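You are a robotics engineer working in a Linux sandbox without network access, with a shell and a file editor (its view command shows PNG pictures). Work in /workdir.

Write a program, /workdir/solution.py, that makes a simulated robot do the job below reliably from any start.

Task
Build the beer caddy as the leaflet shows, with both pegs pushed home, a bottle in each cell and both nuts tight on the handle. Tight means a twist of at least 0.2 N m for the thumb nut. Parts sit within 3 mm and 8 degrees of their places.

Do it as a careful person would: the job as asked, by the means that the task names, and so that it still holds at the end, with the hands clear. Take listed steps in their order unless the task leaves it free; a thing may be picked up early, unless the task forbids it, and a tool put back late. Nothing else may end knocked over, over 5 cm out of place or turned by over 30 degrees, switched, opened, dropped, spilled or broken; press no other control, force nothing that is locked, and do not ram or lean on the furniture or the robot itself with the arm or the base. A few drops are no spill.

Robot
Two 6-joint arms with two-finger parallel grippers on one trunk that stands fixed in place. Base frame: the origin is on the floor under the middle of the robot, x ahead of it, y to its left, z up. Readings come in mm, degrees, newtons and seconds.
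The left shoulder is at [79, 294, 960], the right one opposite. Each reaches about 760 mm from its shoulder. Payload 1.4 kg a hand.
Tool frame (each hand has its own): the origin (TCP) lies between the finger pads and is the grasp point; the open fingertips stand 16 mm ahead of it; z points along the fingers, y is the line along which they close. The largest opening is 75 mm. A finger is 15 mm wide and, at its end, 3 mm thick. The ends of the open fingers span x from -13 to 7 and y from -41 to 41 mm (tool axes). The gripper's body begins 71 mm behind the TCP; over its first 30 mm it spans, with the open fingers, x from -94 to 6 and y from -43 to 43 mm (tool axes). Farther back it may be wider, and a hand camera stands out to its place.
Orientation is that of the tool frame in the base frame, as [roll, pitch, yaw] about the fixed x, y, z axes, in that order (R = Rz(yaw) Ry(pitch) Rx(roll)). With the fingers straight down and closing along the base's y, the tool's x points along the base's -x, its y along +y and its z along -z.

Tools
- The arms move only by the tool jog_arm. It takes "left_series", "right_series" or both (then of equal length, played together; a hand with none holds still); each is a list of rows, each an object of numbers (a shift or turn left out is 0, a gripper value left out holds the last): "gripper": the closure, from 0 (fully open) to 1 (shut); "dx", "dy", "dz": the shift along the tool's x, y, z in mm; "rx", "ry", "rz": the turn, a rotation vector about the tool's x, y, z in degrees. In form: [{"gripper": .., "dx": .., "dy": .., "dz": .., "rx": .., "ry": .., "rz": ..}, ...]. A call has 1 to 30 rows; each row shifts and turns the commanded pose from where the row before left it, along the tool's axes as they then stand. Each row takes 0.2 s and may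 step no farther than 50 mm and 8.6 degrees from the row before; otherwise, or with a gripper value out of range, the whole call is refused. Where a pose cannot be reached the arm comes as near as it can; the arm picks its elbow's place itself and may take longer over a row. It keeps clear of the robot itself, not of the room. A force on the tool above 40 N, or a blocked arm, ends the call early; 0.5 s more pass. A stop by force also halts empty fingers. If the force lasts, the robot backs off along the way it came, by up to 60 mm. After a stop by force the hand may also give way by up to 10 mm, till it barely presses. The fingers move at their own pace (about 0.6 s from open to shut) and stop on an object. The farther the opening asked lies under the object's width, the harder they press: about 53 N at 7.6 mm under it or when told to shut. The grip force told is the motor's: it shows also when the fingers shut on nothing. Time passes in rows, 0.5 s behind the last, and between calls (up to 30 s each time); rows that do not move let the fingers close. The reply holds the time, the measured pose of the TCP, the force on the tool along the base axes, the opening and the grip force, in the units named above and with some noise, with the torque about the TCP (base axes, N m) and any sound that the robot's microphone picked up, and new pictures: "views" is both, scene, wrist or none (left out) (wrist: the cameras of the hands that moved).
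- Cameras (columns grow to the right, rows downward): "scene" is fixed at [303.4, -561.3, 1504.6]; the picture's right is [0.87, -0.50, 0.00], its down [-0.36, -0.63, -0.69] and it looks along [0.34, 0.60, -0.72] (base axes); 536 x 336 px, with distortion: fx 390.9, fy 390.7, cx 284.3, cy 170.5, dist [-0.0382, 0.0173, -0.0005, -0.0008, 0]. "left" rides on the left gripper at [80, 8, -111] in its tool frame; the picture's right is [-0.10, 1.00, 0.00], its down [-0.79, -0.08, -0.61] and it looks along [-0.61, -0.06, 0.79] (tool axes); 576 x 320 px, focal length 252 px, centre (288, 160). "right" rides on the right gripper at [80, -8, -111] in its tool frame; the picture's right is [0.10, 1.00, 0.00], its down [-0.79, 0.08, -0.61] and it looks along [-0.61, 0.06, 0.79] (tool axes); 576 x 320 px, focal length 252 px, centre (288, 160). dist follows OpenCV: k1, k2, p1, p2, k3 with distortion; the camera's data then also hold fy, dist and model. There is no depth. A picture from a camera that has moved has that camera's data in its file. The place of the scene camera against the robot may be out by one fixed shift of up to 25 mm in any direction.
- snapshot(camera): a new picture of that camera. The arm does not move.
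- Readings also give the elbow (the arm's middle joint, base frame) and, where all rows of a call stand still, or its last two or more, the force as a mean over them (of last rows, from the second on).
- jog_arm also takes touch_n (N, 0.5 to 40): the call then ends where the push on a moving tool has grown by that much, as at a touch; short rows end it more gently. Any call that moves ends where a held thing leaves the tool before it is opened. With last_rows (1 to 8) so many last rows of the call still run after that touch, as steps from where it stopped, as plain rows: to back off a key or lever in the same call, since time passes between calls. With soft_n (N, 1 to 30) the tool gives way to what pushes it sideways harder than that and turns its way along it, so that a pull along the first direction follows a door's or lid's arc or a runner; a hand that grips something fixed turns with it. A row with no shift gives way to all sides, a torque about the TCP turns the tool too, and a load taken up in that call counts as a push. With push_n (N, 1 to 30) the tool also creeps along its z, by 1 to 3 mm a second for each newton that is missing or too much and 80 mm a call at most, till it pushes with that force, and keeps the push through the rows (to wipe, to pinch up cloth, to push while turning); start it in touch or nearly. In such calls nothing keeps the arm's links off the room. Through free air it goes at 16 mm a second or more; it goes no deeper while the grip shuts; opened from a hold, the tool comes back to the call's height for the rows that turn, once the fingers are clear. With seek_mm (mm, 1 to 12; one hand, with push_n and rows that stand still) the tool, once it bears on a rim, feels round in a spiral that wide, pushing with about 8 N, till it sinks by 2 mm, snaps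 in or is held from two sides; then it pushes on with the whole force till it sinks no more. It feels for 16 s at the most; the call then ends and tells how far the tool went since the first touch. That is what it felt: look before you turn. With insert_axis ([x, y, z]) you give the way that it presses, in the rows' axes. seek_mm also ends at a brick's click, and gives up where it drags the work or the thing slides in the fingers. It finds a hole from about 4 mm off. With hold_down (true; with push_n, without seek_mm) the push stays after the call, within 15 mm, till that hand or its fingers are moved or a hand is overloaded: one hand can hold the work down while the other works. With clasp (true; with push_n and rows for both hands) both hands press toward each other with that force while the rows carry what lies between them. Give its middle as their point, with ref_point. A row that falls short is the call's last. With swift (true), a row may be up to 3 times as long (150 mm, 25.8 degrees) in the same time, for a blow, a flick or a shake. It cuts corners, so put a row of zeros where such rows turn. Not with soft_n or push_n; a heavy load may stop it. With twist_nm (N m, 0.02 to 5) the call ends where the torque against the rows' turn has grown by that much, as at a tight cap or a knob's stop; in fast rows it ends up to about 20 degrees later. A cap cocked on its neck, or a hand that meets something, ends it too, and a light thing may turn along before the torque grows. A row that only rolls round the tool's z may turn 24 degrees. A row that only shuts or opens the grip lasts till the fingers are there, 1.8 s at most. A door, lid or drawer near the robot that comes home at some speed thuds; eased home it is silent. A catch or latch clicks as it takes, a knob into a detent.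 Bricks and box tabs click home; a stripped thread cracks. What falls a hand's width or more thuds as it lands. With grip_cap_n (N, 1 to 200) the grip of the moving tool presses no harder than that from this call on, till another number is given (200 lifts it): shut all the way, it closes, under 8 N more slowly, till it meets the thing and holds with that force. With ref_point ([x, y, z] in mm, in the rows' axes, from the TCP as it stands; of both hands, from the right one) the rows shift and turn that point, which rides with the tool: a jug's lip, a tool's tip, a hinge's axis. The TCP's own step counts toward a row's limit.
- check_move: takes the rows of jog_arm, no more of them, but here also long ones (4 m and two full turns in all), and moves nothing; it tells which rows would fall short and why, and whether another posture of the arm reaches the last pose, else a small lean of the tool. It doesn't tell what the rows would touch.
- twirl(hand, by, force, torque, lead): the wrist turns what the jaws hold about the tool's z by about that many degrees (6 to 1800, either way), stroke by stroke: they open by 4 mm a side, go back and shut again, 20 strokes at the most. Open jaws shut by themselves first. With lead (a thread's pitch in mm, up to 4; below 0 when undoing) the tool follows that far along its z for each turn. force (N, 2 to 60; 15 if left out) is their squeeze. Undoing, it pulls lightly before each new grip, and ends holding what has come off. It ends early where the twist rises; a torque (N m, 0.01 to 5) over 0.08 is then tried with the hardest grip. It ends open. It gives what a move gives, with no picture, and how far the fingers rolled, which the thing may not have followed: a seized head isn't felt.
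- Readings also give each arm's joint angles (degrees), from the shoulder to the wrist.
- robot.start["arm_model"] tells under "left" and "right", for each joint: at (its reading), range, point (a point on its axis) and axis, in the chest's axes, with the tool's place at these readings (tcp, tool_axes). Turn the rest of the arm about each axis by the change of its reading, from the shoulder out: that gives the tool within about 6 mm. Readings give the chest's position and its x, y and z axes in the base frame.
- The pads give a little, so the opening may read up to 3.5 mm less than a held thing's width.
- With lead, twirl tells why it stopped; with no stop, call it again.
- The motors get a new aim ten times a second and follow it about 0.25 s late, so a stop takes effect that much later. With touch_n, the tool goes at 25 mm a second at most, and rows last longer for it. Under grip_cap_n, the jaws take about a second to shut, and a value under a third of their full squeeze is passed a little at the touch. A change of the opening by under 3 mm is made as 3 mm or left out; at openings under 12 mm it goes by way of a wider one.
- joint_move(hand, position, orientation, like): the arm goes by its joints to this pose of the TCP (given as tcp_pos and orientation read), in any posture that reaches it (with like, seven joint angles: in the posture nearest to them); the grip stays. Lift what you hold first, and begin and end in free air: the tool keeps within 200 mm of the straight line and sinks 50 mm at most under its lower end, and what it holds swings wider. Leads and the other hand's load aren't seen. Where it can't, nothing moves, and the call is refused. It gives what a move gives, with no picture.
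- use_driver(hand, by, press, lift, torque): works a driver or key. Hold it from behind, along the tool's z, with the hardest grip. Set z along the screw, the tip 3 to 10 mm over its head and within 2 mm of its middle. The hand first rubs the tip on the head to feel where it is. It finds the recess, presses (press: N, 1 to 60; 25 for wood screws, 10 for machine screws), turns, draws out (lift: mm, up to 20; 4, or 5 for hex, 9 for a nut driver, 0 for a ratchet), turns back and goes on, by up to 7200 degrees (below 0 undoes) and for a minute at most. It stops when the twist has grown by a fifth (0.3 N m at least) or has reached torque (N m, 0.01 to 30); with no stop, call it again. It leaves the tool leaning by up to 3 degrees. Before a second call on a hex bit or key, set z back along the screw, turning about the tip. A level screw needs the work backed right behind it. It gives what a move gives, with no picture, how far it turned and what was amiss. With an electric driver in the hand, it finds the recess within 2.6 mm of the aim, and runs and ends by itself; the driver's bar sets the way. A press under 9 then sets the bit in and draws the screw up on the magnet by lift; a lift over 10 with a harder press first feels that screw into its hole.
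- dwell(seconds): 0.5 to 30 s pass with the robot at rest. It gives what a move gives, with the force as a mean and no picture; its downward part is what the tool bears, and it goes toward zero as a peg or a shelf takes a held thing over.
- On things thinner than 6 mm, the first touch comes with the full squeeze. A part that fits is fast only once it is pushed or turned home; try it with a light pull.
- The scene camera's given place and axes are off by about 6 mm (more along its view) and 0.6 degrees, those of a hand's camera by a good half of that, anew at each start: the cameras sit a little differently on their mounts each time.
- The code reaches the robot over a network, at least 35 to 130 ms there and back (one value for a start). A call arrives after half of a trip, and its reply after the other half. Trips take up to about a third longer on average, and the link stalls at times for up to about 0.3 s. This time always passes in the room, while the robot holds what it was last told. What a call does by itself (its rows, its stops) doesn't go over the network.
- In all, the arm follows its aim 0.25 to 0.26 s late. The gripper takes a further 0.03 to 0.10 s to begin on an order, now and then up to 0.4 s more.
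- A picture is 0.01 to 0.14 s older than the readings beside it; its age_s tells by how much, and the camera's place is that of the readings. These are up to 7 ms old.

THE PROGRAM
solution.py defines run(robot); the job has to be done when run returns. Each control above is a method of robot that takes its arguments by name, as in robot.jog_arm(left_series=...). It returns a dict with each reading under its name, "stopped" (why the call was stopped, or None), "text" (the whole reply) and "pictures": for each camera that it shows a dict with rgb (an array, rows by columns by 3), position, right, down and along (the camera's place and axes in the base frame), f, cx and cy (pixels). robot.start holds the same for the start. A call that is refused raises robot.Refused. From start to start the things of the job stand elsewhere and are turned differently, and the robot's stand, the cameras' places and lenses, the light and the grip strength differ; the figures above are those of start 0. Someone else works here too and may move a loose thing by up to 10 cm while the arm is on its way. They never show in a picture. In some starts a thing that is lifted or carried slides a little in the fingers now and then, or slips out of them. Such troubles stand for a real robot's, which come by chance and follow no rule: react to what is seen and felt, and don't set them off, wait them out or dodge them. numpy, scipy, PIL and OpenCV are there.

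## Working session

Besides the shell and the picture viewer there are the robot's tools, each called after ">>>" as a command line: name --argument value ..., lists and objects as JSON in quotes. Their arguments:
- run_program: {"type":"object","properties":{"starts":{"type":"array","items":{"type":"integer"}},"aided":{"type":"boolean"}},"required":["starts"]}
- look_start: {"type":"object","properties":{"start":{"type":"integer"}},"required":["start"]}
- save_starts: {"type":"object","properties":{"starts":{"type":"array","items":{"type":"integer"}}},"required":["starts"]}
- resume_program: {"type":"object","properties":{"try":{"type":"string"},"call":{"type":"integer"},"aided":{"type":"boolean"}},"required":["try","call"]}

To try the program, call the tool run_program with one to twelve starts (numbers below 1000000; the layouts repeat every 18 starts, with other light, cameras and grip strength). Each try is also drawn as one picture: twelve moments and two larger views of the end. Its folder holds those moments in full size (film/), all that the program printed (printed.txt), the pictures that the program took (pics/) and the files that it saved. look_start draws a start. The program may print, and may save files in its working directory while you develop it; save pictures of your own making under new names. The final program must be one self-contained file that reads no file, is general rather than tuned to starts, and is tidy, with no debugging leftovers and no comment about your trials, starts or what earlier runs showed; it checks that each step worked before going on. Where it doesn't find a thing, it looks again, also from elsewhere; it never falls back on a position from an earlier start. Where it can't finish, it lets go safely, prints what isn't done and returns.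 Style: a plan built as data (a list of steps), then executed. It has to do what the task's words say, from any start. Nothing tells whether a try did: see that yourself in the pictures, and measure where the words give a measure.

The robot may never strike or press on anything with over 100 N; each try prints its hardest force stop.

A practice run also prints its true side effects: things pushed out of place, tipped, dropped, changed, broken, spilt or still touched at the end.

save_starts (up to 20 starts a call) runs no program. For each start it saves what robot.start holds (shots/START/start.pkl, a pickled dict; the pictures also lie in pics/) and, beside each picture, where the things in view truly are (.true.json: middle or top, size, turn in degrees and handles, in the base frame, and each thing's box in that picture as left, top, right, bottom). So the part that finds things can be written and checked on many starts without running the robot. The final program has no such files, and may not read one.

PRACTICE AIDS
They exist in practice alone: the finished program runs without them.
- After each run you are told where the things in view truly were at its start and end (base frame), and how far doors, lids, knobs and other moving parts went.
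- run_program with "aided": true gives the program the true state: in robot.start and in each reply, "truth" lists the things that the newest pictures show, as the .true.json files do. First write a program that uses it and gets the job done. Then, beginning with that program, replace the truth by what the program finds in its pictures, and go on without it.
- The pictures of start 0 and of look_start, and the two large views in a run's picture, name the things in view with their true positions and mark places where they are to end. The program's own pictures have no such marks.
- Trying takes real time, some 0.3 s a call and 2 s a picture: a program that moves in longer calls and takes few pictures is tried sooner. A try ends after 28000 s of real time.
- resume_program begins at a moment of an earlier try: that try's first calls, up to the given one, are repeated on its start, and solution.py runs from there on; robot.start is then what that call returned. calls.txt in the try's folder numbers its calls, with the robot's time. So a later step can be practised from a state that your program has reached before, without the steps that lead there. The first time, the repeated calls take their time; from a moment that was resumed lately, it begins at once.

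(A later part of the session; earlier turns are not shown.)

```bash
cd /workdir && cat src/p3_sight.py src/p4_world.py
```

```text
# ---------------------------------------------------------------- matching edges in a picture

class View:
    """A hand camera's picture with its lens data."""

    def __init__(self, picture):
        self.rgb = np.asarray(picture["rgb"])
        self.light = cv2.GaussianBlur((self.rgb.astype(np.float32) / 255) ** 2.2, (0, 0), 0.5)
        self.f = float(picture["f"])
        self.centre = np.array([picture["cx"] - 0.5, picture["cy"] - 0.5])
        self.size = np.array(self.rgb.shape[1::-1])

    def project(self, points):
        return self.centre + self.f * points[..., :2] / np.maximum(points[..., 2:], 1.0)

    def rays(self, pixels):
        plane = (np.asarray(pixels, float) - self.centre) / self.f
        return np.concatenate([plane, np.ones(plane.shape[:-1] + (1,))], axis=-1)

    def holds(self, pixels, border=3):
        return ((pixels >= border) & (pixels <= self.size - 1 - border)).all(-1)


Hits = namedtuple("Hits", "depth owner material normal offset")


def cast(view, camera, bodies, pixels):
    """What the rays through these pixels meet first among the (shape, pose) bodies."""
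    rays = view.rays(pixels)
    count = len(rays)
    fall = rays @ camera[2, :3]
    depth = np.where(fall < -0.05, (BENCH_Z - 3 - camera[2, 3]) / np.minimum(fall, -0.05), 1e5)
    owner, material = np.full(count, -1), np.where(depth < 700, GREY, UNKNOWN)
    normal, offset = np.zeros((count, 3)), np.zeros(count)
    to_camera = inv(camera)
    for number, (shape, pose) in enumerate(bodies):
        pose = to_camera @ pose
        near = within(view, apply(pose, shape.corners), pixels, np.arange(count))
        for piece in shape.solids if len(near) else ():
            some = within(view, apply(pose, piece.corners), pixels, near)
            if not len(some):
                continue
            normals = piece.normals @ pose[:3, :3].T
            offsets = piece.offsets + normals @ pose[:3, 3]
            rate = rays[some] @ normals.T
            cross = offsets / np.where(np.abs(rate) < 1e-9, 1e-9, rate)
            entries = np.where(rate < 0, cross, -1e9)
            face = entries.argmax(1)
            entry = entries[np.arange(len(some)), face]
            met = (entry < np.where(rate >= 0, cross, 1e9).min(1)) & (entry > 5) & (entry < depth[some])
            some, face = some[met], face[met]
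            depth[some], owner[some], material[some] = entry[met], number, piece.material
            normal[some], offset[some] = normals[face], offsets[face]
    return Hits(depth, owner, material, normal, offset)


def within(view, corners, pixels, chosen):
    """Those of the chosen pixels that fall into the box round some corners' images."""
    if corners[:, 2].max() < 5:
        return chosen[:0]
    if corners[:, 2].min() < 5:
        return chosen
    image = view.project(corners)
    low, high, some = image.min(0), image.max(0), pixels[chosen]
    return chosen[(some[:, 0] >= low[0]) & (some[:, 0] <= high[0]) & (some[:, 1] >= low[1]) & (some[:, 1] <= high[1])]


class Edges:
    """The points on the bodies' edges that a view should show, and the edges found near them."""

    STEP = 0.5

    def __init__(self, view, camera, bodies, wanted):
        self.view = view
        parts = [(np.zeros((0, 3)), np.zeros((0, 3)), np.zeros(0, int), np.zeros(0, int))]
        for number in wanted:
            shape, pose = bodies[number]
            pose = inv(camera) @ pose
            points, tangents, labels = shape.edge_points(inv(pose)[:3, 3])
            parts.append((apply(pose, points), tangents @ pose[:3, :3].T, labels, np.full(len(labels), number)))
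        points, tangents, self.label, self.body = (np.concatenate(column) for column in zip(*parts))
        self.pixel = view.project(points)
        along = view.project(points + tangents) - self.pixel
        self.across = unit(along)[:, ::-1] * [1, -1]
        self.depth, self.point = points[:, 2], apply(camera, points)
        pull = np.c_[self.across, -(self.across * points[:, :2]).sum(1) / np.maximum(self.depth, 1)]
        self.pull = pull @ camera[:3, :3].T * (view.f / np.maximum(self.depth, 1))[:, None]
        spacing = np.array([shape.spacing for shape, _ in bodies])[self.body]
        self.length = np.minimum(np.linalg.norm(along, axis=1) * spacing, 6.0)
        self.keep((self.depth > 30) & view.holds(self.pixel) & (self.length > 0.7))
        self.sort_out(camera, bodies)

    def keep(self, chosen):
        for name, value in vars(self).items():
            if isinstance(value, np.ndarray):
                setattr(self, name, value[chosen])

    def sort_out(self, camera, bodies):
        """Drops hidden points, and notes which materials meet at the others."""
        steps = np.array([-3.0, -0.9, 0.0, 0.9, 3.0])
        pixels = self.pixel[:, None] + steps[:, None] * self.across[:, None]
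        hits = cast(self.view, camera, bodies, pixels.reshape(-1, 2))
        depth, owner, material, normal, offset = (
            column.reshape(len(pixels), 5, *column.shape[1:]) for column in hits)

        def alike(a, b):
            facing = (normal[:, a] * normal[:, b]).sum(1)
            level = (facing > 0.999) & (np.abs(offset[:, a] - offset[:, b]) < 1)
            curved = (facing > 0.8) & (facing <= 0.999) & (owner[:, a] == owner[:, b])
            return (material[:, a] == material[:, b]) & (level | curved | (owner[:, [a, b]] < 0).all(1))

        foreign = (owner != self.body[:, None]) & (depth < self.depth[:, None] - 8)
        shown = (depth[:, 2] > self.depth - 1.5) & ~foreign.any(1) & ~alike(1, 3)
        shown &= (owner[:, [1, 3]] == self.body[:, None]).any(1)
        self.sides = material[:, [1, 3]]
        self.outer = self.sides[:, 0] != self.sides[:, 1]
        crowded = ~(alike(0, 1) & alike(3, 4))
        contrast = (material[:, 0] != material[:, 1]) | (material[:, 3] != material[:, 4])
        shown &= self.outer | ~contrast
        self.weight = self.length / 5 * np.where(self.outer, 1.0, 0.5) * np.where(crowded, 0.4, 1.0)
        self.weight *= np.where(self.point[:, 2] < BENCH_Z + 2.5, 0.3, 1.0)  # edges on the bench lie in shadow
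        self.keep(shown)

    def measure(self, reach):
        """Finds the colour steps across each point, as far out as reach (pixels)."""
        steps = np.arange(-reach - 3, reach + 3.01, self.STEP)
        along = self.across[:, ::-1] * [-1, 1]
        line = self.pixel[:, None] + steps[:, None] * self.across[:, None]
        colour = sum(cv2.remap(self.view.light, (line + t * along[:, None]).astype(np.float32), None,
                               cv2.INTER_LINEAR, borderMode=cv2.BORDER_REPLICATE)
                     for t in (-1.8, -0.6, 0.6, 1.8)) / 4
        slope = np.linalg.norm(colour[:, 2:] - colour[:, :-2], axis=2)[:, 4:-4]
        before, middle, after = slope[:, :-2], slope[:, 1:-1], slope[:, 2:]
        peak = (middle > before) & (middle >= after)
        fine = 0.5 * (before - after) / np.minimum(before - 2 * middle + after, -1e-9)
        self.place = steps[6:-6] + self.STEP * np.clip(fine, -0.5, 0.5)
        logs = np.log(colour + 0.006) / 2.2
        change = logs[:, 10:-2] - logs[:, 2:-10]
        hue = np.stack([change[..., 0] - change[..., 2], change[..., 1] - change[..., 0]], axis=2)
        due = HUES[self.sides[:, 1]] - HUES[self.sides[:, 0]]
        size = (due ** 2).sum(1)
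        share = (hue * due[:, None]).sum(2) / np.maximum(size, 0.01)[:, None]
        known = ((size > 0.15) & (self.sides != UNKNOWN).all(1) & (self.sides != HOLE).all(1))[:, None]
        darker = (np.isin(self.sides, (HOLE, ROBOT, GLASS)).astype(float) @ [1, -1])[:, None] * change.mean(2)
        paler = ((self.sides == PALE).astype(float) @ [-1, 1])[:, None] * change.mean(2) * (self.sides == GREY).any(1)[:, None]
        fits = np.maximum(share / 0.25, np.maximum(darker, paler) / 0.6)
        fits = np.where(known, np.clip(fits, 0.05, 1), np.where(darker < 0, 0.15, 1))
        strength = middle / (colour[:, 6:-6].mean(2) + 0.025) / 2.2
        self.merit = peak * fits * strength ** 2 / (strength ** 2 + 0.07 ** 2)
        self.merit *= (middle / np.maximum(cv2.dilate(middle, np.ones((1, 11))), 1e-9)) ** 0.35
        self.merit *= self.view.holds(line[:, 6:-6], 1)

    def nearest(self, chosen, expected, width):
        """For the chosen points: the likeliest step near the expected place, and its worth."""
        worth = self.merit[chosen] * np.exp(-0.5 * ((self.place[chosen] - expected[:, None]) / width) ** 2)
        best = (np.arange(len(worth)), worth.argmax(1))
        return self.place[chosen][best], worth[best]

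    def field(self, chosen, width):
        """The best step's worth for each place across the chosen points."""
        merit = self.merit[chosen]
        field = merit.copy()
        for k in range(1, min(int(5 * width) + 1, merit.shape[1])):
            fade = np.exp(-0.5 * (k * self.STEP / width) ** 2)
            field[:, k:] = np.maximum(field[:, k:], fade * merit[:, :-k])
            field[:, :-k] = np.maximum(field[:, :-k], fade * merit[:, k:])
        return np.pad(field, ((0, 0), (1, 1))).astype(np.float32)

    def search(self, chosen, start, effect, random):
        """The best-fitting error, in standard deviations; effect gives its pixels per point."""
        if len(chosen) > 350:
            some = random.choice(len(chosen), 350, replace=False)
            chosen, start, effect = chosen[some], start[some], effect[some]
        _, sizes, ways = np.linalg.svd(effect / np.sqrt(len(chosen)), full_matrices=False)
        ways, sizes = ways[sizes > 0.3], sizes[sizes > 0.3]
        if not len(sizes) or sizes[0] < 0.8:
            return np.zeros(effect.shape[1])
        moves = (ways @ effect.T / self.STEP).astype(np.float32)
        weight = self.weight[chosen].astype(np.float32)
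        scale = min(weight.sum(), 40.0) / weight.sum()
        tries = random.normal(size=(4000, len(sizes))) * random.uniform(0.4, 1.6, (4000, 1))
        widths = [w for w in (6.0, 4.0, 2.8, 2.0, 1.4, 1.0, 0.8) if w <= max(0.5 * sizes[0], 1.4)]
        for width in widths:
            field = self.field(chosen, width)
            middle = (start / self.STEP + field.shape[1] / 2).astype(np.float32)
            for _ in range(2):
                index = np.clip(tries.astype(np.float32) @ moves + middle, 0, field.shape[1] - 1).astype(int)
                score = scale * (field[np.arange(len(chosen)), index] @ weight) - 0.25 * (tries ** 2).sum(1)
                best = tries[np.argsort(-score)[:30]]
                jitter = np.minimum(0.6 * width / sizes, 0.6) * random.uniform(0.1, 1, (900, 1))
                tries = np.vstack([best, np.repeat(best, 30, 0) + jitter * random.normal(size=(900, len(sizes)))])
        return best[0] @ ways

    def settle(self, chosen, start, effect, error, widths=(1.6, 1.2, 0.9, 0.7, 0.7)):
        """Refines an error by least squares; also gives each point's weight."""
        _, line = np.unique(self.body[chosen] * 1000 + self.label[chosen], return_inverse=True)
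        for width in widths:
            found, worth = self.nearest(chosen, start + effect @ error, width)
            weight = self.weight[chosen] * worth
            weight = weight / (0.12 + 0.03 * np.bincount(line, weight)[line])
            weighted = effect.T * weight
            error = np.linalg.solve(np.eye(len(error)) + weighted @ effect, weighted @ (found - start))
        return error, weight

    def agreement(self, chosen, expected):
        """The share of the chosen points' outline that the picture shows where it is expected."""
        weight = self.weight[chosen] * np.where(self.outer[chosen], 1.0, 0.3)
        width = np.where((self.sides[chosen] == BRASS).any(1, keepdims=True), 1.5, 0.9)  # brass glares
        return float(self.nearest(chosen, expected, width)[1] @ weight / max(weight.sum(), 1e-6))


# ---------------------------------------------------------------- what is known, and how well

FLEX = np.array([1.3, 1.3, 1.3, 0.25, 0.25, 0.25])
EXACT = np.zeros(6)


def spread(x, y=None, z=0.1, tilt=0.1, yaw=0.1):
    return np.array([x, x if y is None else y, z, tilt, tilt, yaw])


def carried(jacobian, lever):
    """The errors of a frame's origin, taken to a point that is fixed to the frame."""
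    return np.vstack([jacobian[:3] + np.radians(np.cross(jacobian[3:].T, lever)).T, jacobian[3:]])


def camera_mount(hand):
    place = np.array([80.0, 8.0 * side_of(hand), -111.5])
    along = unit([0, 0, -7.9] - place)
    right = unit(np.cross(along, UP))
    return frame(place, np.c_[right, np.cross(along, right), along])


class Thing:
    """A body or frame; its pose is kept relative to its parent (a thing, a hand's name or None)."""

    def __init__(self, kind, pose, parent, slot):
        self.kind, self.pose, self.parent, self.slot = kind, pose, parent, slot
        self.misses = 0
        self.seat = None

    @property
    def shape(self):
        return SHAPES[self.kind]


class World:
    """A Kalman filter over the arms' hidden errors and the poses of all things."""

    def __init__(self):
        self.cov = np.zeros((0, 0))
        self.random = np.random.default_rng(1)
        self.frames, self.things = [], []
        self.bench = None
        self.joints, self.opening, self.offsets, self.offset_slot = {}, {}, {}, {}
        self.flex, self.tool, self.camera, self.fingers = {}, {}, {}, {}
        for hand in HANDS:
            self.offsets[hand], self.offset_slot[hand] = np.zeros(6), self.grow([1.2, 1.5, 1.5, 2, 2, 2])
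            self.flex[hand] = self.frame("flex", frame(), hand, FLEX)
            self.tool[hand] = self.frame("tool", frame(), self.flex[hand], spread(2.5, z=2.5, tilt=1.5, yaw=1.5))
            self.camera[hand] = self.frame("camera", camera_mount(hand), self.tool[hand],
                                           spread(2.8, z=3.2, tilt=0.35, yaw=0.35))
            self.fingers[hand] = [self.frame(kind, frame(), self.tool[hand], spread(0.1, 0.25))
                                  for kind in ("finger +", "finger -")]

    def grow(self, deviations):
        self.cov = np.pad(self.cov, (0, 6))
        self.cov[-6:, -6:] = np.diag(np.square(deviations))
        return slice(len(self.cov) - 6, len(self.cov))

    def frame(self, kind, pose, parent, deviations):
        self.frames.append(Thing(kind, pose, parent, self.grow(deviations)))
        return self.frames[-1]

    def add(self, kind, pose, deviations, parent=None):
        self.things.append(self.frame(kind, pose, parent, deviations))
        return self.things[-1]

    def all(self, kind):
        return [thing for thing in self.things if thing.kind == kind]

    def held(self, hand):
        return next((thing for thing in self.things if thing.parent is self.tool[hand]), None)

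    def snapshot(self):
        return (self.cov.copy(), dict(self.offsets), list(self.things), [(f, f.pose) for f in self.frames])

    def restore(self, snapshot):
        cov, offsets, things, frames = snapshot
        self.cov, self.offsets, self.things = cov.copy(), dict(offsets), list(things)
        self.frames = [thing for thing, _ in frames]
        for thing, pose in frames:
            thing.pose = pose

    def pose(self, thing):
        if thing is None:
            return frame()
        if thing in HANDS:
            return tool_at(thing, self.joints[thing] + self.offsets[thing])
        return self.pose(thing.parent) @ thing.pose

    def locate(self, thing):
        """A thing's pose in the base frame, and how the state's errors shift and turn it."""
        jacobian = np.zeros((6, len(self.cov)))
        if thing is None:
            return frame(), jacobian
        if thing in HANDS:
            tool, places, axes = chain(thing, self.joints[thing] + self.offsets[thing])
            jacobian[:, self.offset_slot[thing]] = np.c_[np.radians(np.cross(axes, tool[:3, 3] - places)), axes].T
            return tool, jacobian
        parent, jacobian = self.locate(thing.parent)
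        jacobian = carried(jacobian, parent[:3, :3] @ thing.pose[:3, 3])
        jacobian[:3, thing.slot.start:thing.slot.start + 3] += parent[:3, :3]
        jacobian[3:, thing.slot.start + 3:thing.slot.stop] += parent[:3, :3]
        return parent @ thing.pose, jacobian

    def relative(self, thing, base):
        """How the state's errors move a thing against another one, along the base frame's axes."""
        (pose, own), (there, common) = self.locate(thing), self.locate(base)
        return own - carried(common, pose[:3, 3] - there[:3, 3])

    def doubt(self, thing, base, point):
        """Covariance of a thing's shift at a point, and of its turn, against another thing."""
        jacobian = carried(self.relative(thing, base), point - self.pose(thing)[:3, 3])
        return jacobian @ self.cov @ jacobian.T

    def correct(self, error):
        for hand in HANDS:
            self.offsets[hand] = self.offsets[hand] + error[self.offset_slot[hand]]
        for thing in self.frames:
            step = error[thing.slot]
            thing.pose = frame(thing.pose[:3, 3] + step[:3], from_rotvec(step[3:]) @ thing.pose[:3, :3])

    def loosen(self, thing, deviations, about=None):
        """Adds doubt to a thing's pose, in the given frame or else along the base's axes."""
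        origin = self.pose(thing)[:3, 3]
        about = frame(origin) if about is None else about
        root = carried(np.kron(np.eye(2), about[:3, :3]) * deviations, origin - about[:3, 3])
        root = np.kron(np.eye(2), self.pose(thing.parent)[:3, :3].T) @ root
        self.cov[thing.slot, thing.slot] += root @ root.T

    def tie(self, thing, jacobian):
        """Makes a thing's error follow from the state's errors as the jacobian tells."""
        rows = jacobian @ self.cov
        self.cov[thing.slot], self.cov[:, thing.slot] = rows, rows.T
        self.cov[thing.slot, thing.slot] = rows @ jacobian.T

    def attach(self, thing, parent):
        """From now on the thing moves with this parent."""
        jacobian, there = self.relative(thing, parent), self.pose(parent)
        thing.pose, thing.parent = inv(there) @ self.pose(thing), parent
        self.tie(thing, np.kron(np.eye(2), there[:3, :3].T) @ jacobian)

    def put(self, thing, parent, pose, deviations):
        """Forgets what was known of a thing; its doubt is given along the parent's axes."""
        thing.pose, thing.parent, thing.misses = pose, parent, 0
        self.cov[thing.slot], self.cov[:, thing.slot] = 0, 0
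        self.cov[thing.slot, thing.slot] = np.diag(np.square(deviations))

    def read(self, reply):
        """Takes in the arms' readings; the further an arm went, the less is known of its flex."""
        for hand in HANDS:
            turn = Rotation.from_euler("xyz", reply[hand + "_orientation"], degrees=True).as_matrix()
            joints = joints_for(hand, frame(reply[hand + "_tcp_pos"], turn))
            kept = np.exp(-norm(joints - self.joints.get(hand, joints)) / 90)
            self.joints[hand], self.opening[hand] = joints, reply[hand + "_gripper_width"]
            flex = self.flex[hand]
            flex.pose = between(frame(), flex.pose, kept)
            self.cov[flex.slot] *= kept
            self.cov[:, flex.slot] *= kept
            self.cov[flex.slot, flex.slot] += np.diag((1 - kept ** 2) * FLEX ** 2)
            for finger, way in zip(self.fingers[hand], (1, -1)):
                finger.pose = frame((0, way * self.opening[hand] / 2, 0))

    def tool_for(self, hand, joints):
        """Where the tool truly is when the joints read so."""
        return tool_at(hand, joints + self.offsets[hand]) @ self.flex[hand].pose @ self.tool[hand].pose

    def joints_to(self, hand, tool):
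        return joints_for(hand, tool @ inv(self.flex[hand].pose @ self.tool[hand].pose)) - self.offsets[hand]

    def arm_bodies(self, hand, joints, opening):
        """An arm as (shape, pose) bodies: two fingers, the hand, its camera and the links."""
        tool = self.tool_for(hand, joints)
        bodies = [(shape, tool @ pose) for shape, pose in gripper_bodies(hand, opening)]
        _, places, axes = chain(hand, joints + self.offsets[hand])
        for start, end, kind in zip(places[1:4], places[2:5], ("link", "link", "wrist")):
            along = unit(end - start)
            bodies.append((SHAPES[kind], frame((start + end) / 2, np.c_[along, axes[1], np.cross(along, axes[1])])))
        return bodies

    def bodies(self, viewer):
        """All that a hand's camera may see, as things and as (shape, pose) bodies."""
        things = self.things + self.fingers["left"] + self.fingers["right"]
        bodies = [(thing.shape, self.pose(thing)) for thing in things]
        bodies.append((SHAPES[viewer + " hand"], self.pose(self.tool[viewer])))
        hand = other(viewer)
        return things, bodies + self.arm_bodies(hand, self.joints[hand], self.opening[hand])[2:]

    def fit(self, hand, view, group, least=0.45):
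        """Matches a group of things to a view and learns from those that agree with it.

        Gives, for each thing in view, the agreement and the amount of outline that it rests on."""
        relative = np.vstack([self.relative(thing, self.camera[hand]) for thing in group])
        values, ways = np.linalg.eigh(relative @ self.cov @ relative.T)
        ways, sizes = ways[:, values > 1e-5], np.sqrt(values[values > 1e-5])
        gain, root = self.cov @ relative.T @ (ways / sizes), (ways * sizes).reshape(len(group), 6, -1)
        before, error = self.snapshot(), np.zeros(len(sizes))
        for turn in range(3):
            things, bodies = self.bodies(hand)
            numbers = [things.index(thing) for thing in group]
            edges = Edges(view, self.pose(self.camera[hand]), bodies, numbers)
            if edges.weight.sum() < 2:
                self.restore(before)
                return {}
            effect = np.zeros((len(edges.body), len(sizes)))
            for number, block in zip(numbers, root):
                own = edges.body == number
                lever = edges.point[own] - bodies[number][1][:3, 3]
                effect[own] = np.c_[edges.pull[own], np.radians(np.cross(lever, edges.pull[own]))] @ block
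            chosen, start = np.arange(len(effect)), -effect @ error
            reach = np.clip(3 * np.percentile(np.linalg.norm(effect, axis=1), 85), 4, 45)
            edges.measure(int(reach if turn == 0 else min(reach, 7)))
            if turn == 0:
                error = edges.search(chosen, start, effect, self.random)
            error, _ = edges.settle(chosen, start, effect, error)
            expected = start + effect @ error
            self.restore(before)
            if np.percentile(np.abs(expected), 90) < 1.5 or turn == 2:
                break
            self.correct(gain @ error)
        scores, trusted = {}, np.zeros(len(effect), bool)
        for thing, number in zip(group, numbers):
            own = edges.body == number
            if edges.weight[own].sum() >= 2:
                scores[thing] = edges.agreement(own, expected[own]), float(edges.weight[own].sum())
                trusted |= own & (scores[thing][0] >= least)
        if trusted.any():
            effect = effect[trusted]
            error, weight = edges.settle(chosen[trusted], start[trusted], effect, error, (0.9, 0.7))
            left = np.linalg.inv(np.eye(len(error)) + (effect.T * weight) @ effect)
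            self.correct(gain @ error)
            self.cov -= gain @ (np.eye(len(error)) - left) @ gain.T
            self.cov = (self.cov + self.cov.T) / 2
        return scores
```

```bash
cd /workdir && cat src/p5_finding.py src/p6_planning.py
```

```text
# ---------------------------------------------------------------- finding and following things

# What is looked for: its colour, how many there are, the turns to try, and its members as
# (kind, x, y, z, yaw). The parts that stand in racks are looked for together with their racks.
Sought = namedtuple("Sought", "material count yaws members")
SOUGHT = [
    Sought(GREEN, 1, range(-9, 10, 3), [
        ("slat rack", 0, 0, 0, 0), ("slat", -52, 0, 4, -90), ("slat", 0, 0, 4, -90),
        ("forked divider", 52, 0, 4, -90), ("board rack", 183, 20, 0, 0),
        ("end board", 183, -12, 4, 90), ("end board", 183, 52, 4, -90)]),
    Sought(PALE, 1, range(0, 180, 9), [("floor", 0, 0, 0, 0)]),
    Sought(BROWN, 1, range(-15, 16, 5), [("divider stand", 0, 0, 0, 0), ("notched divider", 0, 0, 4, 0)]),
    Sought(BRASS, 4, [0], [("bottle", 0, 0, 0, 0)]),
    Sought(BROWN, 1, range(0, 180, 6), [("handle", 0, 0, 0, 0)]),
    Sought(BROWN, 2, range(0, 360, 15), [("peg", 0, 0, 9, 0)]),
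    Sought(BRASS, 2, [0], [("nut", 0, 0, 0, 0)]),
]
RACKS = ("slat rack", "board rack", "divider stand")
WORKTOP = np.array([(-112.0, -660.0), (385.0, 225.0)])  # corners, from the slat rack's middle
AHEAD = flat(390, 290, BENCH_Z)  # until that rack is found: puts the worktop squarely before the robot
ON_BENCH = spread(1, z=0.04, tilt=0.03, yaw=0.7)  # how a thing slides on the bench
SLID = np.array([1.5, 0.02, 1.5, 0.05, 2.0, 0.05])  # how it slides between the fingers, along the tool's axes


def soft(values, width):
    return 0.5 + 0.5 * np.tanh(values / (2 * width))


def colour_maps(view, free):
    """For each material, how well each pixel's colour suits it, judged against the grey bench."""
    logs = np.log(cv2.GaussianBlur(view.rgb.astype(np.float32), (0, 0), 0.8) + 8)
    hues = np.stack([logs[..., 0] - logs[..., 2], logs[..., 1] - logs[..., 0]], axis=2)
    grey = free & (np.abs(hues[..., 0] - 0.07) < 0.2) & (np.abs(hues[..., 1] + 0.03) < 0.1)
    warm, green = np.moveaxis(hues - (np.median(hues[grey], axis=0) if grey.any() else 0), 2, 0)
    red, wood = -green - 0.39 * warm, soft(warm - 0.2, 0.04)
    glare = soft(logs[..., :2].min(2) - 5.42, 0.03) * soft(warm - 0.02, 0.02)
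    greens = cv2.morphologyEx(soft(green - 0.09, 0.02), cv2.MORPH_CLOSE, np.ones((7, 7)))
    return {GREEN: greens,
            PALE: np.maximum(glare, wood * soft(0.03 - red, 0.012) * soft(0.75 - warm, 0.05)),
            BROWN: soft(warm - 0.36, 0.06) * soft(red + 0.003, 0.012),
            BRASS: np.maximum(glare, wood * soft(-0.04 - red, 0.015))}


def template(sought, random):
    """Points inside the pieces of the sought colour, and a fence of points round them."""
    pieces = [apply(flat(*place), piece.corners) for kind, *place in sought.members
              for piece in SHAPES[kind].solids if piece.material == sought.material]
    inside = np.vstack([random.dirichlet(np.full(len(corners), 1.5 / len(corners)), 48 // len(pieces)) @ corners
                        for corners in pieces])
    corners = np.vstack(pieces)
    swollen = (corners[:, None, :2] + ring(6.0, 8)).reshape(-1, 2)
    hull = swollen[ConvexHull(swollen).vertices]
    hull = np.vstack([hull, hull[:1]])
    run = np.r_[0, np.cumsum(np.linalg.norm(np.diff(hull, axis=0), axis=1))]
    fence = np.c_[tuple(np.interp(np.arange(24) * run[-1] / 24, run, column) for column in hull.T)]
    return np.vstack([inside, lift(fence, 2, corners[:, 2].min()), lift(fence, 2, corners[:, 2].max())])


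def colour_guesses(world, view, camera, sought, colour, hits):
    """Poses on the bench at which the sought thing's colour fills its outline, with scores, best first."""
    points = template(sought, world.random)
    inside = points[:-48]
    middle = inside[np.linalg.norm(inside - inside.mean(0), axis=1).argmin()]
    known = (hits.owner >= 0) & (hits.material == sought.material)
    rows, columns = np.nonzero((colour > 0.6) & ~known)
    rays = view.rays(np.c_[columns, rows]) @ camera[:3, :3].T
    rays = rays[rays[:, 2] < -0.1]
    places = camera[:2, 3] + rays[:, :2] * (BENCH_Z + middle[2] - camera[2, 3]) / rays[:, 2:]
    low, high = ((170, -480), (870, 520)) if world.bench is None else world.bench[:2, 3] + WORKTOP
    places = np.unique(np.round(places[((places > low) & (places < high)).all(1)] / 3) * 3, axis=0)
    places = world.random.permutation(places)[:30000 // max(len(sought.yaws), 10)]
    to_camera = inv(camera).astype(np.float32)

    def score(places, yaw):
        local = (points - [*middle[:2], 0]) @ (to_camera[:3, :3] @ rot("z", yaw)).T
        seen = (apply(to_camera, lift(places, 2, BENCH_Z))[:, None] + local).astype(np.float32)
        pixels = view.project(seen)
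        column, row = np.moveaxis(np.clip(np.rint(pixels), 0, view.size - 1).astype(int), 2, 0)
        hidden = ~view.holds(pixels, 0) | known[row, column]
        hidden |= (hits.owner[row, column] >= 0) & (hits.depth[row, column] < seen[..., 2])
        values = colour[row, column]
        filled = np.where(hidden, 0.3, values)[:, :-48].mean(1)
        fence = np.where(hidden, 0.2, values)[:, -48:].reshape(len(places), 2, 24).min(1).mean(1)
        return filled - 1.5 * fence

    if not len(places):
        return
    scores = np.array([score(places, yaw) for yaw in sought.yaws])
    while scores.max() > 0.4:
        turn, best = np.unravel_index(scores.argmax(), scores.shape)
        near = places[best] + world.random.normal(size=(150, 2)) * 3
        yaws = [sought.yaws[turn] + step for step in ((-6, -3, 0, 3, 6) if len(sought.yaws) > 1 else (0,))]
        fine = np.array([score(near, yaw) for yaw in yaws])
        step, nearest = np.unravel_index(fine.argmax(), fine.shape)
        yield flat(*near[nearest], BENCH_Z, yaws[step]) @ frame((-middle[0], -middle[1], 0)), fine.max()
        alike = np.abs(wrap(np.array(sought.yaws) - sought.yaws[turn], 180)) < 40
        scores[np.ix_(alike, np.linalg.norm(places - places[best], axis=1) < 30)] = 0


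def try_guess(world, hand, view, sought, pose, colour_score):
    """Keeps a guess if the picture shows the edges of such a thing there."""
    before = world.snapshot()
    (kind, *place), *others = sought.members
    group = [world.add(kind, pose @ flat(*place), EXACT)]
    camera, errors = world.locate(world.camera[hand])
    ray = pose[:3, 3] - camera[:3, 3]
    errors = carried(errors, ray)
    errors[:3] -= np.outer(ray / ray[2], errors[2])
    errors[3:5] = 0
    world.tie(group[0], errors)
    world.loosen(group[0], ON_BENCH * [6, 6, 1, 1, 1, 0 if len(sought.yaws) == 1 else 7])
    for kind, *place in others:
        doubt = spread(3, z=0.04, tilt=0.03, yaw=0.5) if kind in RACKS else spread(1, tilt=0.4, yaw=0.4)
        group.append(world.add(kind, flat(*place), doubt, group[0]))
    scores = np.array([(0, 0), *world.fit(hand, view, group).values()])
    there = world.pose(group[0])[:2, 3]
    crowded = any(thing.parent is None and thing not in group and norm(thing.pose[:2, 3] - there) < 20
                  for thing in world.things)
    agreement, outline = scores.T
    if (crowded or outline.sum() < 5 or (agreement[outline > 25] < 0.4).any()
            or np.average(agreement, weights=outline) < 0.76 - 0.25 * colour_score):
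        world.restore(before)
        return False
    if group[0].kind == "slat rack":
        world.bench = world.pose(group[0])
    return True


def missing(world):
    return [sought for sought in SOUGHT if len(world.all(sought.members[-1][0])) < sought.count]


def find_missing(world, hand, view):
    """Looks through a view for all that has not been found yet or has been lost."""
    hits = None
    for sought in missing(world):
        for _ in range(sought.count):
            camera = world.pose(world.camera[hand])
            if hits is None:
                grid = np.mgrid[1:view.size[1]:3, 1:view.size[0]:3]
                coarse = cast(view, camera, world.bodies(hand)[1], grid[::-1].reshape(2, -1).T.astype(float))
                fine = np.ix_(np.arange(view.size[1]) // 3, np.arange(view.size[0]) // 3)
                hits = Hits(*(column.reshape(grid[0].shape)[fine] for column in coarse[:3]), None, None)
                colours = colour_maps(view, hits.material == GREY)
            guesses = colour_guesses(world, view, camera, sought, colours[sought.material], hits)
            if not any(try_guess(world, hand, view, sought, *guess) for guess in itertools.islice(guesses, 4)):
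                break
            hits = None
            if sought not in missing(world):
                break


def is_loose(thing):
    return thing.parent is None and thing.kind not in RACKS and thing.kind != "floor"


def members(world, root):
    return [root] + [thing for thing in world.things if thing.parent is root]


def root_of(world, thing):
    """The thing on the bench, or in a hand, that carries this one."""
    return root_of(world, thing.parent) if thing.parent in world.things else thing


def mean_score(scores, things):
    """The mean agreement of some things, and the amount of their outline."""
    agreement, outline = np.array([(0, 1e-6)] + [scores[thing] for thing in things if thing in scores]).T
    return np.average(agreement, weights=outline), outline.sum()


def unsettle(world, root, mm):
    """Allows that a thing has slid by so much, on the bench or between the fingers."""
    if root.parent is None:
        world.loosen(root, ON_BENCH * [mm, mm, 1, 1, 1, mm])
    else:
        world.loosen(root, SLID * mm / 2, world.pose(root.parent))


def fit_widely(world, hand, view, group):
    """Fits a group; what agrees badly is tried again with more doubt, and the better fit is kept."""
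    before, families = world.snapshot(), {}
    for thing in group:
        families.setdefault(root_of(world, thing), []).append(thing)
    scores = world.fit(hand, view, group)
    for mm in (4, 12):
        poor = [root for root, family in families.items()
                for agreement, outline in [mean_score(scores, family)] if agreement < 0.58 and outline > 8]
        if not poor:
            break
        best, doubted = world.snapshot(), sum((families[root] for root in poor), [])
        world.restore(before)
        world.loosen(world.flex[hand], FLEX * mm / 6)
        for root in poor:
            unsettle(world, root, mm)
        wider = world.fit(hand, view, group)
        if (mean_score(wider, doubted)[0] > max(mean_score(scores, doubted)[0] + 0.1, 0.5)
                and mean_score(wider, group)[0] > mean_score(scores, group)[0]):
            scores = wider
        else:
            world.restore(best)
    return scores


def absorb(world, hand, view, watched=()):
    """Learns what a view shows; gives the agreement and the outline seen for each thing in it."""
    if world.held(hand) is None:
        world.fit(hand, view, world.fingers[hand], 0.6)
    steady = [thing for thing in world.things if thing not in watched and not is_loose(thing)]
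    scores = fit_widely(world, hand, view, steady) if steady else {}
    for thing in list(watched) + [thing for thing in world.things if is_loose(thing) and thing not in watched]:
        scores.update(fit_widely(world, hand, view, [thing]))
    for root in [thing for thing in world.things if thing.parent is None]:
        family = members(world, root)
        agreement, outline = mean_score(scores, family)
        if agreement > 0.5:
            root.misses = 0
        elif agreement < 0.33 and outline > 6:
            root.misses += 2 if agreement < 0.15 and outline > 40 else 1
        as_found = any([kind for kind, *_ in sought.members] == [thing.kind for thing in family] for sought in SOUGHT)
        if root.misses >= 2 and as_found:
            world.things = [thing for thing in world.things if thing not in family]
    find_missing(world, hand, view)
    world.bench = world.pose(world.all("slat rack")[0]) if world.all("slat rack") else None
    return scores


# ---------------------------------------------------------------- room to move, ways and viewpoints

LEVERS = np.array([8.0, 8.0, 7.0, 4.5, 3.2, 2.2])  # mm that the hand goes for a degree of each joint
ARMS_APART = 26.0  # the robot keeps this much more between its arms
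TRUNK = (Shape().box((-300, 60), span(440), (0, 1100), ROBOT).box((-300, 163), span(1100), (780, 874), ROBOT)
         .box((0, 118), span(104, 300), (874, 1002), ROBOT).box((0, 118), span(104, -300), (874, 1002), ROBOT).finish())
# From the slat rack's middle: the bench; the wall, leaflet and brewing gear that border the work;
# and the space in which a bottle may stand that has not been found.
BENCH = Shape().box((-112, 600), (-1500, 225), (-60, -9), GREY).finish()
BORDER = (Shape().box((-600, 600), (225, 300), (-700, 900), GREY).box((520, 600), (-1500, 225), (0, 900), GREY)
          .prism([(345, 0), (440, 300), (520, 300), (520, 0)], 1, -500, 90, GREY)
          .box((178, 520), (-1500, -594), (0, 135), GREY).box((215, 520), (-1500, -680), (0, 300), GREY)
          .box((-80, 178), (-1500, -612), (0, 18), GREY).finish())
UNSEEN = Shape().box(*WORKTOP.T, (0, 168), GREY).finish()


@functools.cache
def skin(shape, spacing):
    """Points all over a shape's surface."""
    points = [shape.corners]
    for piece in shape.solids:
        for a, b, c in piece.corners[ConvexHull(piece.corners).simplices]:
            n = int(2 * max(norm(a - b), norm(b - c), norm(c - a)) / spacing) + 1
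            i, j = np.triu_indices(n + 1)
            points.append(a + np.outer(i, b - a) / n + np.outer(j - i, c - a) / n)
    points = np.vstack(points)
    first = np.unique(np.floor(points / spacing), axis=0, return_index=True)[1]
    return np.unique(np.vstack([shape.corners, points[first]]).round(1), axis=0)


def skins(bodies, spacing=11.0):
    return [apply(pose, skin(shape, spacing)) for shape, pose in bodies]


class Solids:
    """Bodies packed for quick questions about distances and lines of sight."""

    def __init__(self, bodies):
        pieces = [(number, piece, pose) for number, (shape, pose) in enumerate(bodies)
                  for piece in shape.solids if piece.material != HOLE]
        normals = [piece.normals @ pose[:3, :3].T for _, piece, pose in pieces]
        offsets = [piece.offsets + turned @ pose[:3, 3] for (_, piece, pose), turned in zip(pieces, normals)]
        corners = [apply(pose, piece.corners) for _, piece, pose in pieces]
        self.low, self.high = np.array([c.min(0) for c in corners]), np.array([c.max(0) for c in corners])
        self.size, self.owner = len(bodies), np.array([number for number, *_ in pieces])
        self.counts = np.array([len(turned) for turned in normals])
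        self.planes = np.c_[np.vstack(normals), -np.concatenate(offsets)].astype(np.float32)

    def near(self, points, reach):
        chosen = ((self.low < points.max(0) + reach) & (self.high > points.min(0) - reach)).all(1)
        counts = self.counts[chosen]
        return self.owner[chosen], self.planes[np.repeat(chosen, self.counts)], np.cumsum(counts) - counts

    def gaps(self, points, most=40.0):
        """For each body, how near the nearest of the points comes to it."""
        owner, planes, starts = self.near(points, most)
        gaps = np.full(self.size, most)
        if len(starts):
            heights = planes[:, :3] @ points.T.astype(np.float32) + planes[:, 3:]
            np.minimum.at(gaps, owner, np.maximum.reduceat(heights, starts).min(1))
        return gaps

    def in_sight(self, eye, points):
        _, planes, starts = self.near(np.vstack([points, eye]), 0)
        if not len(starts):
            return np.ones(len(points), bool)
        rate = planes[:, :3] @ (points - eye - 2 * unit(points - eye)).T.astype(np.float32)
        cross = -(planes[:, :3] @ eye + planes[:, 3])[:, None] / np.where(np.abs(rate) < 1e-6, 1e-6, rate)
        entry = np.maximum.reduceat(np.where(rate < 0, cross, 0), starts)
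        leave = np.minimum.reduceat(np.where(rate >= 0, cross, 1), starts)
        return ~(np.maximum(entry, 0) < np.minimum(leave, 1)).any(0)


class Room:
    """The space that one arm has among all that it must not touch.

    loaded: with what the hand carries; others: the joint angles to reckon with for the other arm."""

    def __init__(self, world, hand, opening=None, ignore=(), extra=(), loaded=True, others=None):
        self.world, self.hand, held = world, hand, world.held(hand)
        self.load = [(held.shape, held.pose)] if held and loaded else []
        self.gripper = gripper_bodies(hand, world.opening[hand] if opening is None else opening)
        self.parts = skins(self.gripper + self.load)
        self.things = [thing for thing in world.things if thing is not held and thing not in ignore]
        self.bodies = [(thing.shape, world.pose(thing)) for thing in self.things] + list(extra)
        arm = [body for joints in ([world.joints[other(hand)]] if others is None else others)
               for body in world.arm_bodies(other(hand), joints, world.opening[other(hand)])]
        self.other_arm = slice(len(self.bodies), len(self.bodies) + len(arm))
        self.bodies += arm
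        if world.bench is not None:
            self.bodies += [(BORDER, world.bench), (BENCH, world.bench)]
        unseen = [(UNSEEN, world.bench)] * (len(world.all("bottle")) < 4)
        if world.bench is None:
            unseen = [(UNSEEN, raised(AHEAD, 75))]
        self.solids, self.trunk = Solids(self.bodies + unseen), Solids([(TRUNK, frame())])
        self.overlooked = None

    def overlook(self, thing):
        """Until further notice, this thing is the one to be touched."""
        self.overlooked = self.things.index(thing) if thing in self.things else None

    def gaps(self, joints):
        tool = self.world.tool_for(self.hand, joints)
        places = chain(self.hand, joints + self.world.offsets[self.hand])[1]
        links = np.vstack([np.linspace(places[2], places[3], 7), places[4], (places[3] + places[4]) / 2])
        most = 40.0 + ARMS_APART * (self.other_arm.stop > self.other_arm.start)
        gaps = [self.solids.gaps(apply(tool, points), most) for points in self.parts]
        gaps = np.min(gaps + [self.solids.gaps(links, most + 45) - 45], axis=0)
        gaps[self.other_arm] -= ARMS_APART
        if self.overlooked is not None:
            gaps[self.overlooked] = gaps.max()
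        as_read = apply(tool_at(self.hand, joints), np.vstack(self.parts[2:4]))  # the robot guards its body by the readings
        return np.append(gaps, min(self.trunk.gaps(as_read)[0] + 2, self.trunk.gaps(links, 85.0)[0] - 45))

    def clearance(self, joints):
        return float(self.gaps(joints).min())

    def judge(self, tools, margin=4.0):
        """The cost of having the tool at these poses, and the loose things that are in its way."""
        joints = [self.world.joints_to(self.hand, tool) for tool in tools]
        spare = min(map(joint_room, joints))
        if spare < 2.5:
            return np.inf, []
        gaps = np.min([self.gaps(angles) for angles in joints], axis=0)
        loose = [n for n, thing in enumerate(self.things) if is_loose(thing) and gaps[n] < margin + 3]
        free = np.delete(gaps, loose).min()
        cost = 4 / (min(spare, 20) + 2) + 6 / (min(free, 20) + 2) + 3 * len(loose) if free >= margin else np.inf
        return cost, [self.things[n] for n in loose]

    def way(self, start, goal):
        """Joint angles that lead from start to goal by straight stretches, as clear of everything as can be."""
        way = self.search(start, goal, 22.0) or self.search(start, goal, 10.0)
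        if not way:
            raise NoWay(f"the {self.hand} arm has no free way")
        return way

    def search(self, start, goal, margin):
        ends = [(end, self.gaps(end) - 1.5) for end in (start, goal)]

        def tilt(joints):
            return tilt_of(self.world.tool_for(self.hand, joints) @ self.load[0][1]) if self.load else 0

        def reach(a, b):
            """How far along the stretch from a to b the arm is free."""
            length, share = max(norm((b - a) * LEVERS), 1e-6), 0.0
            while share < 1:
                joints = a + share * (b - a)
                need = np.min([gaps + margin / 150 * norm((joints - end) * LEVERS) for end, gaps in ends], axis=0)
                spare = (self.gaps(joints) - np.minimum(need, margin)).min()
                if spare < 0 or tilt(joints) > most_tilt:
                    return max(share - 20 / length, 0.0)
                share += (spare + 6) / length
            return 1.0

        most_tilt = max(tilt(start), tilt(goal)) + 25
        if reach(start, goal) == 1:
            return [start, goal]
        trees, random = ([[start]], [[goal]]), self.world.random
        for turn in range(400):
            aim = self.detour(start, goal, turn)
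            branches = []
            for tree in trees[::1 if turn % 2 else -1]:
                branch = min(tree, key=lambda way: norm((way[-1] - aim) * LEVERS))
                share = reach(branch[-1], aim)
                aim = branch[-1] + share * (aim - branch[-1])
                branches.append(branch + [aim])
                if share > 0:
                    tree.append(branches[-1])
            if share == 1:
                first, second = branches[::1 if turn % 2 else -1]
                return shortened(first + second[-2::-1], reach, random)
        return None

    def detour(self, start, goal, turn):
        """Joint angles to try a way through: mostly higher than the straight stretch, wider each turn."""
        random = self.world.random
        tool = between(tool_at(self.hand, start), tool_at(self.hand, goal), np.clip(random.uniform(-0.3, 1.3), 0, 1))
        size = random.uniform(0.2, 1) * min(1 + turn / 60, 3)
        shift = size * (random.normal(size=3) * 45 + 70 * UP)
        tool = frame(tool[:3, 3] + shift, from_rotvec(size * random.normal(size=3) * [5, 5, 12]) @ tool[:3, :3])
        return np.clip(joints_for(self.hand, tool), JOINT_LOW + [3, 3, 26, 3, 8, 3], JOINT_HIGH - [3, 3, 3, 3, 8, 3])


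def shortened(way, reach, random):
    for _ in range(4):
        corners = [way[0]]
        for here, after in zip(way[1:], way[2:]):
            corners += [here] * bool(reach(corners[-1], after) < 1)
        way = corners + way[-1:]
        if len(way) <= 3:
            break
        i = random.integers(len(way) - 3)
        middle = (way[i + 1] + way[i + 2]) / 2
        if reach(way[i], middle) == 1 and reach(middle, way[i + 3]) == 1:
            way[i + 1:i + 3] = [middle]
    return way


class Outlook:
    """Chooses from where a hand's camera is to look."""

    def __init__(self, world, hand, **room):
        self.world, self.hand, self.room = world, hand, Room(world, hand, **room)
        self.mount, self.solids = world.camera[hand].pose, Solids(Room(world, hand).bodies + [(TRUNK, frame())])
        self.screen = Solids([(shape, inv(self.mount) @ pose) for shape, pose in self.room.gripper[:3] + self.room.load])

    def shown(self, camera, points):
        local = apply(inv(camera), points)
        shown = (np.abs(local[:, :2]) < local[:, 2:] * [1.05, 0.57]).all(1) & (local[:, 2] > 50)
        shown[shown] = self.screen.in_sight(np.zeros(3), local[shown])
        shown[shown] = self.solids.in_sight(camera[:3, 3], points[shown])
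        return shown

    def telling(self, camera, thing, point):
        """The information that a picture would give on a thing's shift and turn at a point."""
        pose = self.world.pose(thing)
        places, tangents, labels = thing.shape.edge_points(apply(inv(pose), camera[:3, 3]))
        places, tangents = apply(pose, places), tangents @ pose[:3, :3].T
        shown = self.shown(camera, places)
        rays, labels = places[shown] - camera[:3, 3], labels[shown]
        pull = np.cross(unit(rays), tangents[shown]) * 252 / (rays @ camera[:3, 2:3])
        effect = np.c_[pull, np.radians(np.cross(places[shown] - point, pull))]
        weight = thing.shape.spacing / 10 / (0.12 + 0.015 * np.bincount(labels, minlength=1)[labels])
        return (effect.T * weight) @ effect + np.eye(6) * 1e-3

    def choose(self, point, cost, farthest=420):
        """Joint angles from which the camera faces a point, in the order of their cost."""
        world, random, found = self.world, self.world.random, []

        def judge(sight):
            azimuth, elevation, distance, across, down, roll = sight
            line = rot("z", azimuth) @ rot("y", elevation)
            turn = line @ rot("y", 90) @ rot("z", 90 + roll) @ rot("y", across) @ rot("x", down)
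            camera = frame(point - distance * line[:, 0], turn)
            joints = world.joints_to(self.hand, camera @ inv(self.mount))
            if joint_room(joints) > 4 and distance > 110 and self.room.clearance(joints) > 24:
                way = norm((joints - world.joints[self.hand]) * LEVERS)
                found.append((cost(camera) + way / 4000, tuple(sight), joints))

        for _ in range(4000):
            if len(found) < 50:
                judge(random.uniform([-120, 5, 130, -38, -22, -40], [120, 85, farthest, 38, 22, 40]))
        for _ in range(70 * bool(found)):
            best = sorted(found, key=lambda entry: entry[0])[random.integers(min(3, len(found)))]
            judge(best[1] + random.normal(size=6) * [8, 6, 20, 8, 6, 10])
        return [joints for *_, joints in sorted(found, key=lambda entry: entry[0])]

    def on_pair(self, thing, bases, point, weights):
        """Views that tell most on how a thing's point stands to the others; weights tell what matters."""
        known = np.linalg.inv(self.world.doubt(thing, bases[0], point) + np.eye(6) * 1e-4)

        def cost(camera):
            noise = np.linalg.inv(self.telling(camera, thing, point))
            noise += np.linalg.inv(sum(self.telling(camera, base, point) for base in bases))
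            ray = point - camera[:3, 3]
            noise[:3, :3] += (ray @ ray * np.eye(3) + 30 * np.outer(ray, ray)) * 0.0005 ** 2
            return np.log(np.diag(np.linalg.inv(known + np.linalg.inv(noise))) @ np.square(weights)) / 2

        return self.choose(point, cost)

    def on_points(self, points, weights):
        """Views that show most of some points, and from near."""
        def cost(camera):
            nearness = np.minimum(330 / np.linalg.norm(points - camera[:3, 3], axis=1), 1) ** 2
            return -np.log((weights * nearness) @ self.shown(camera, points) + 1e-3)

        return self.choose(points[self.world.random.choice(len(points), p=weights / weights.sum())], cost)
```

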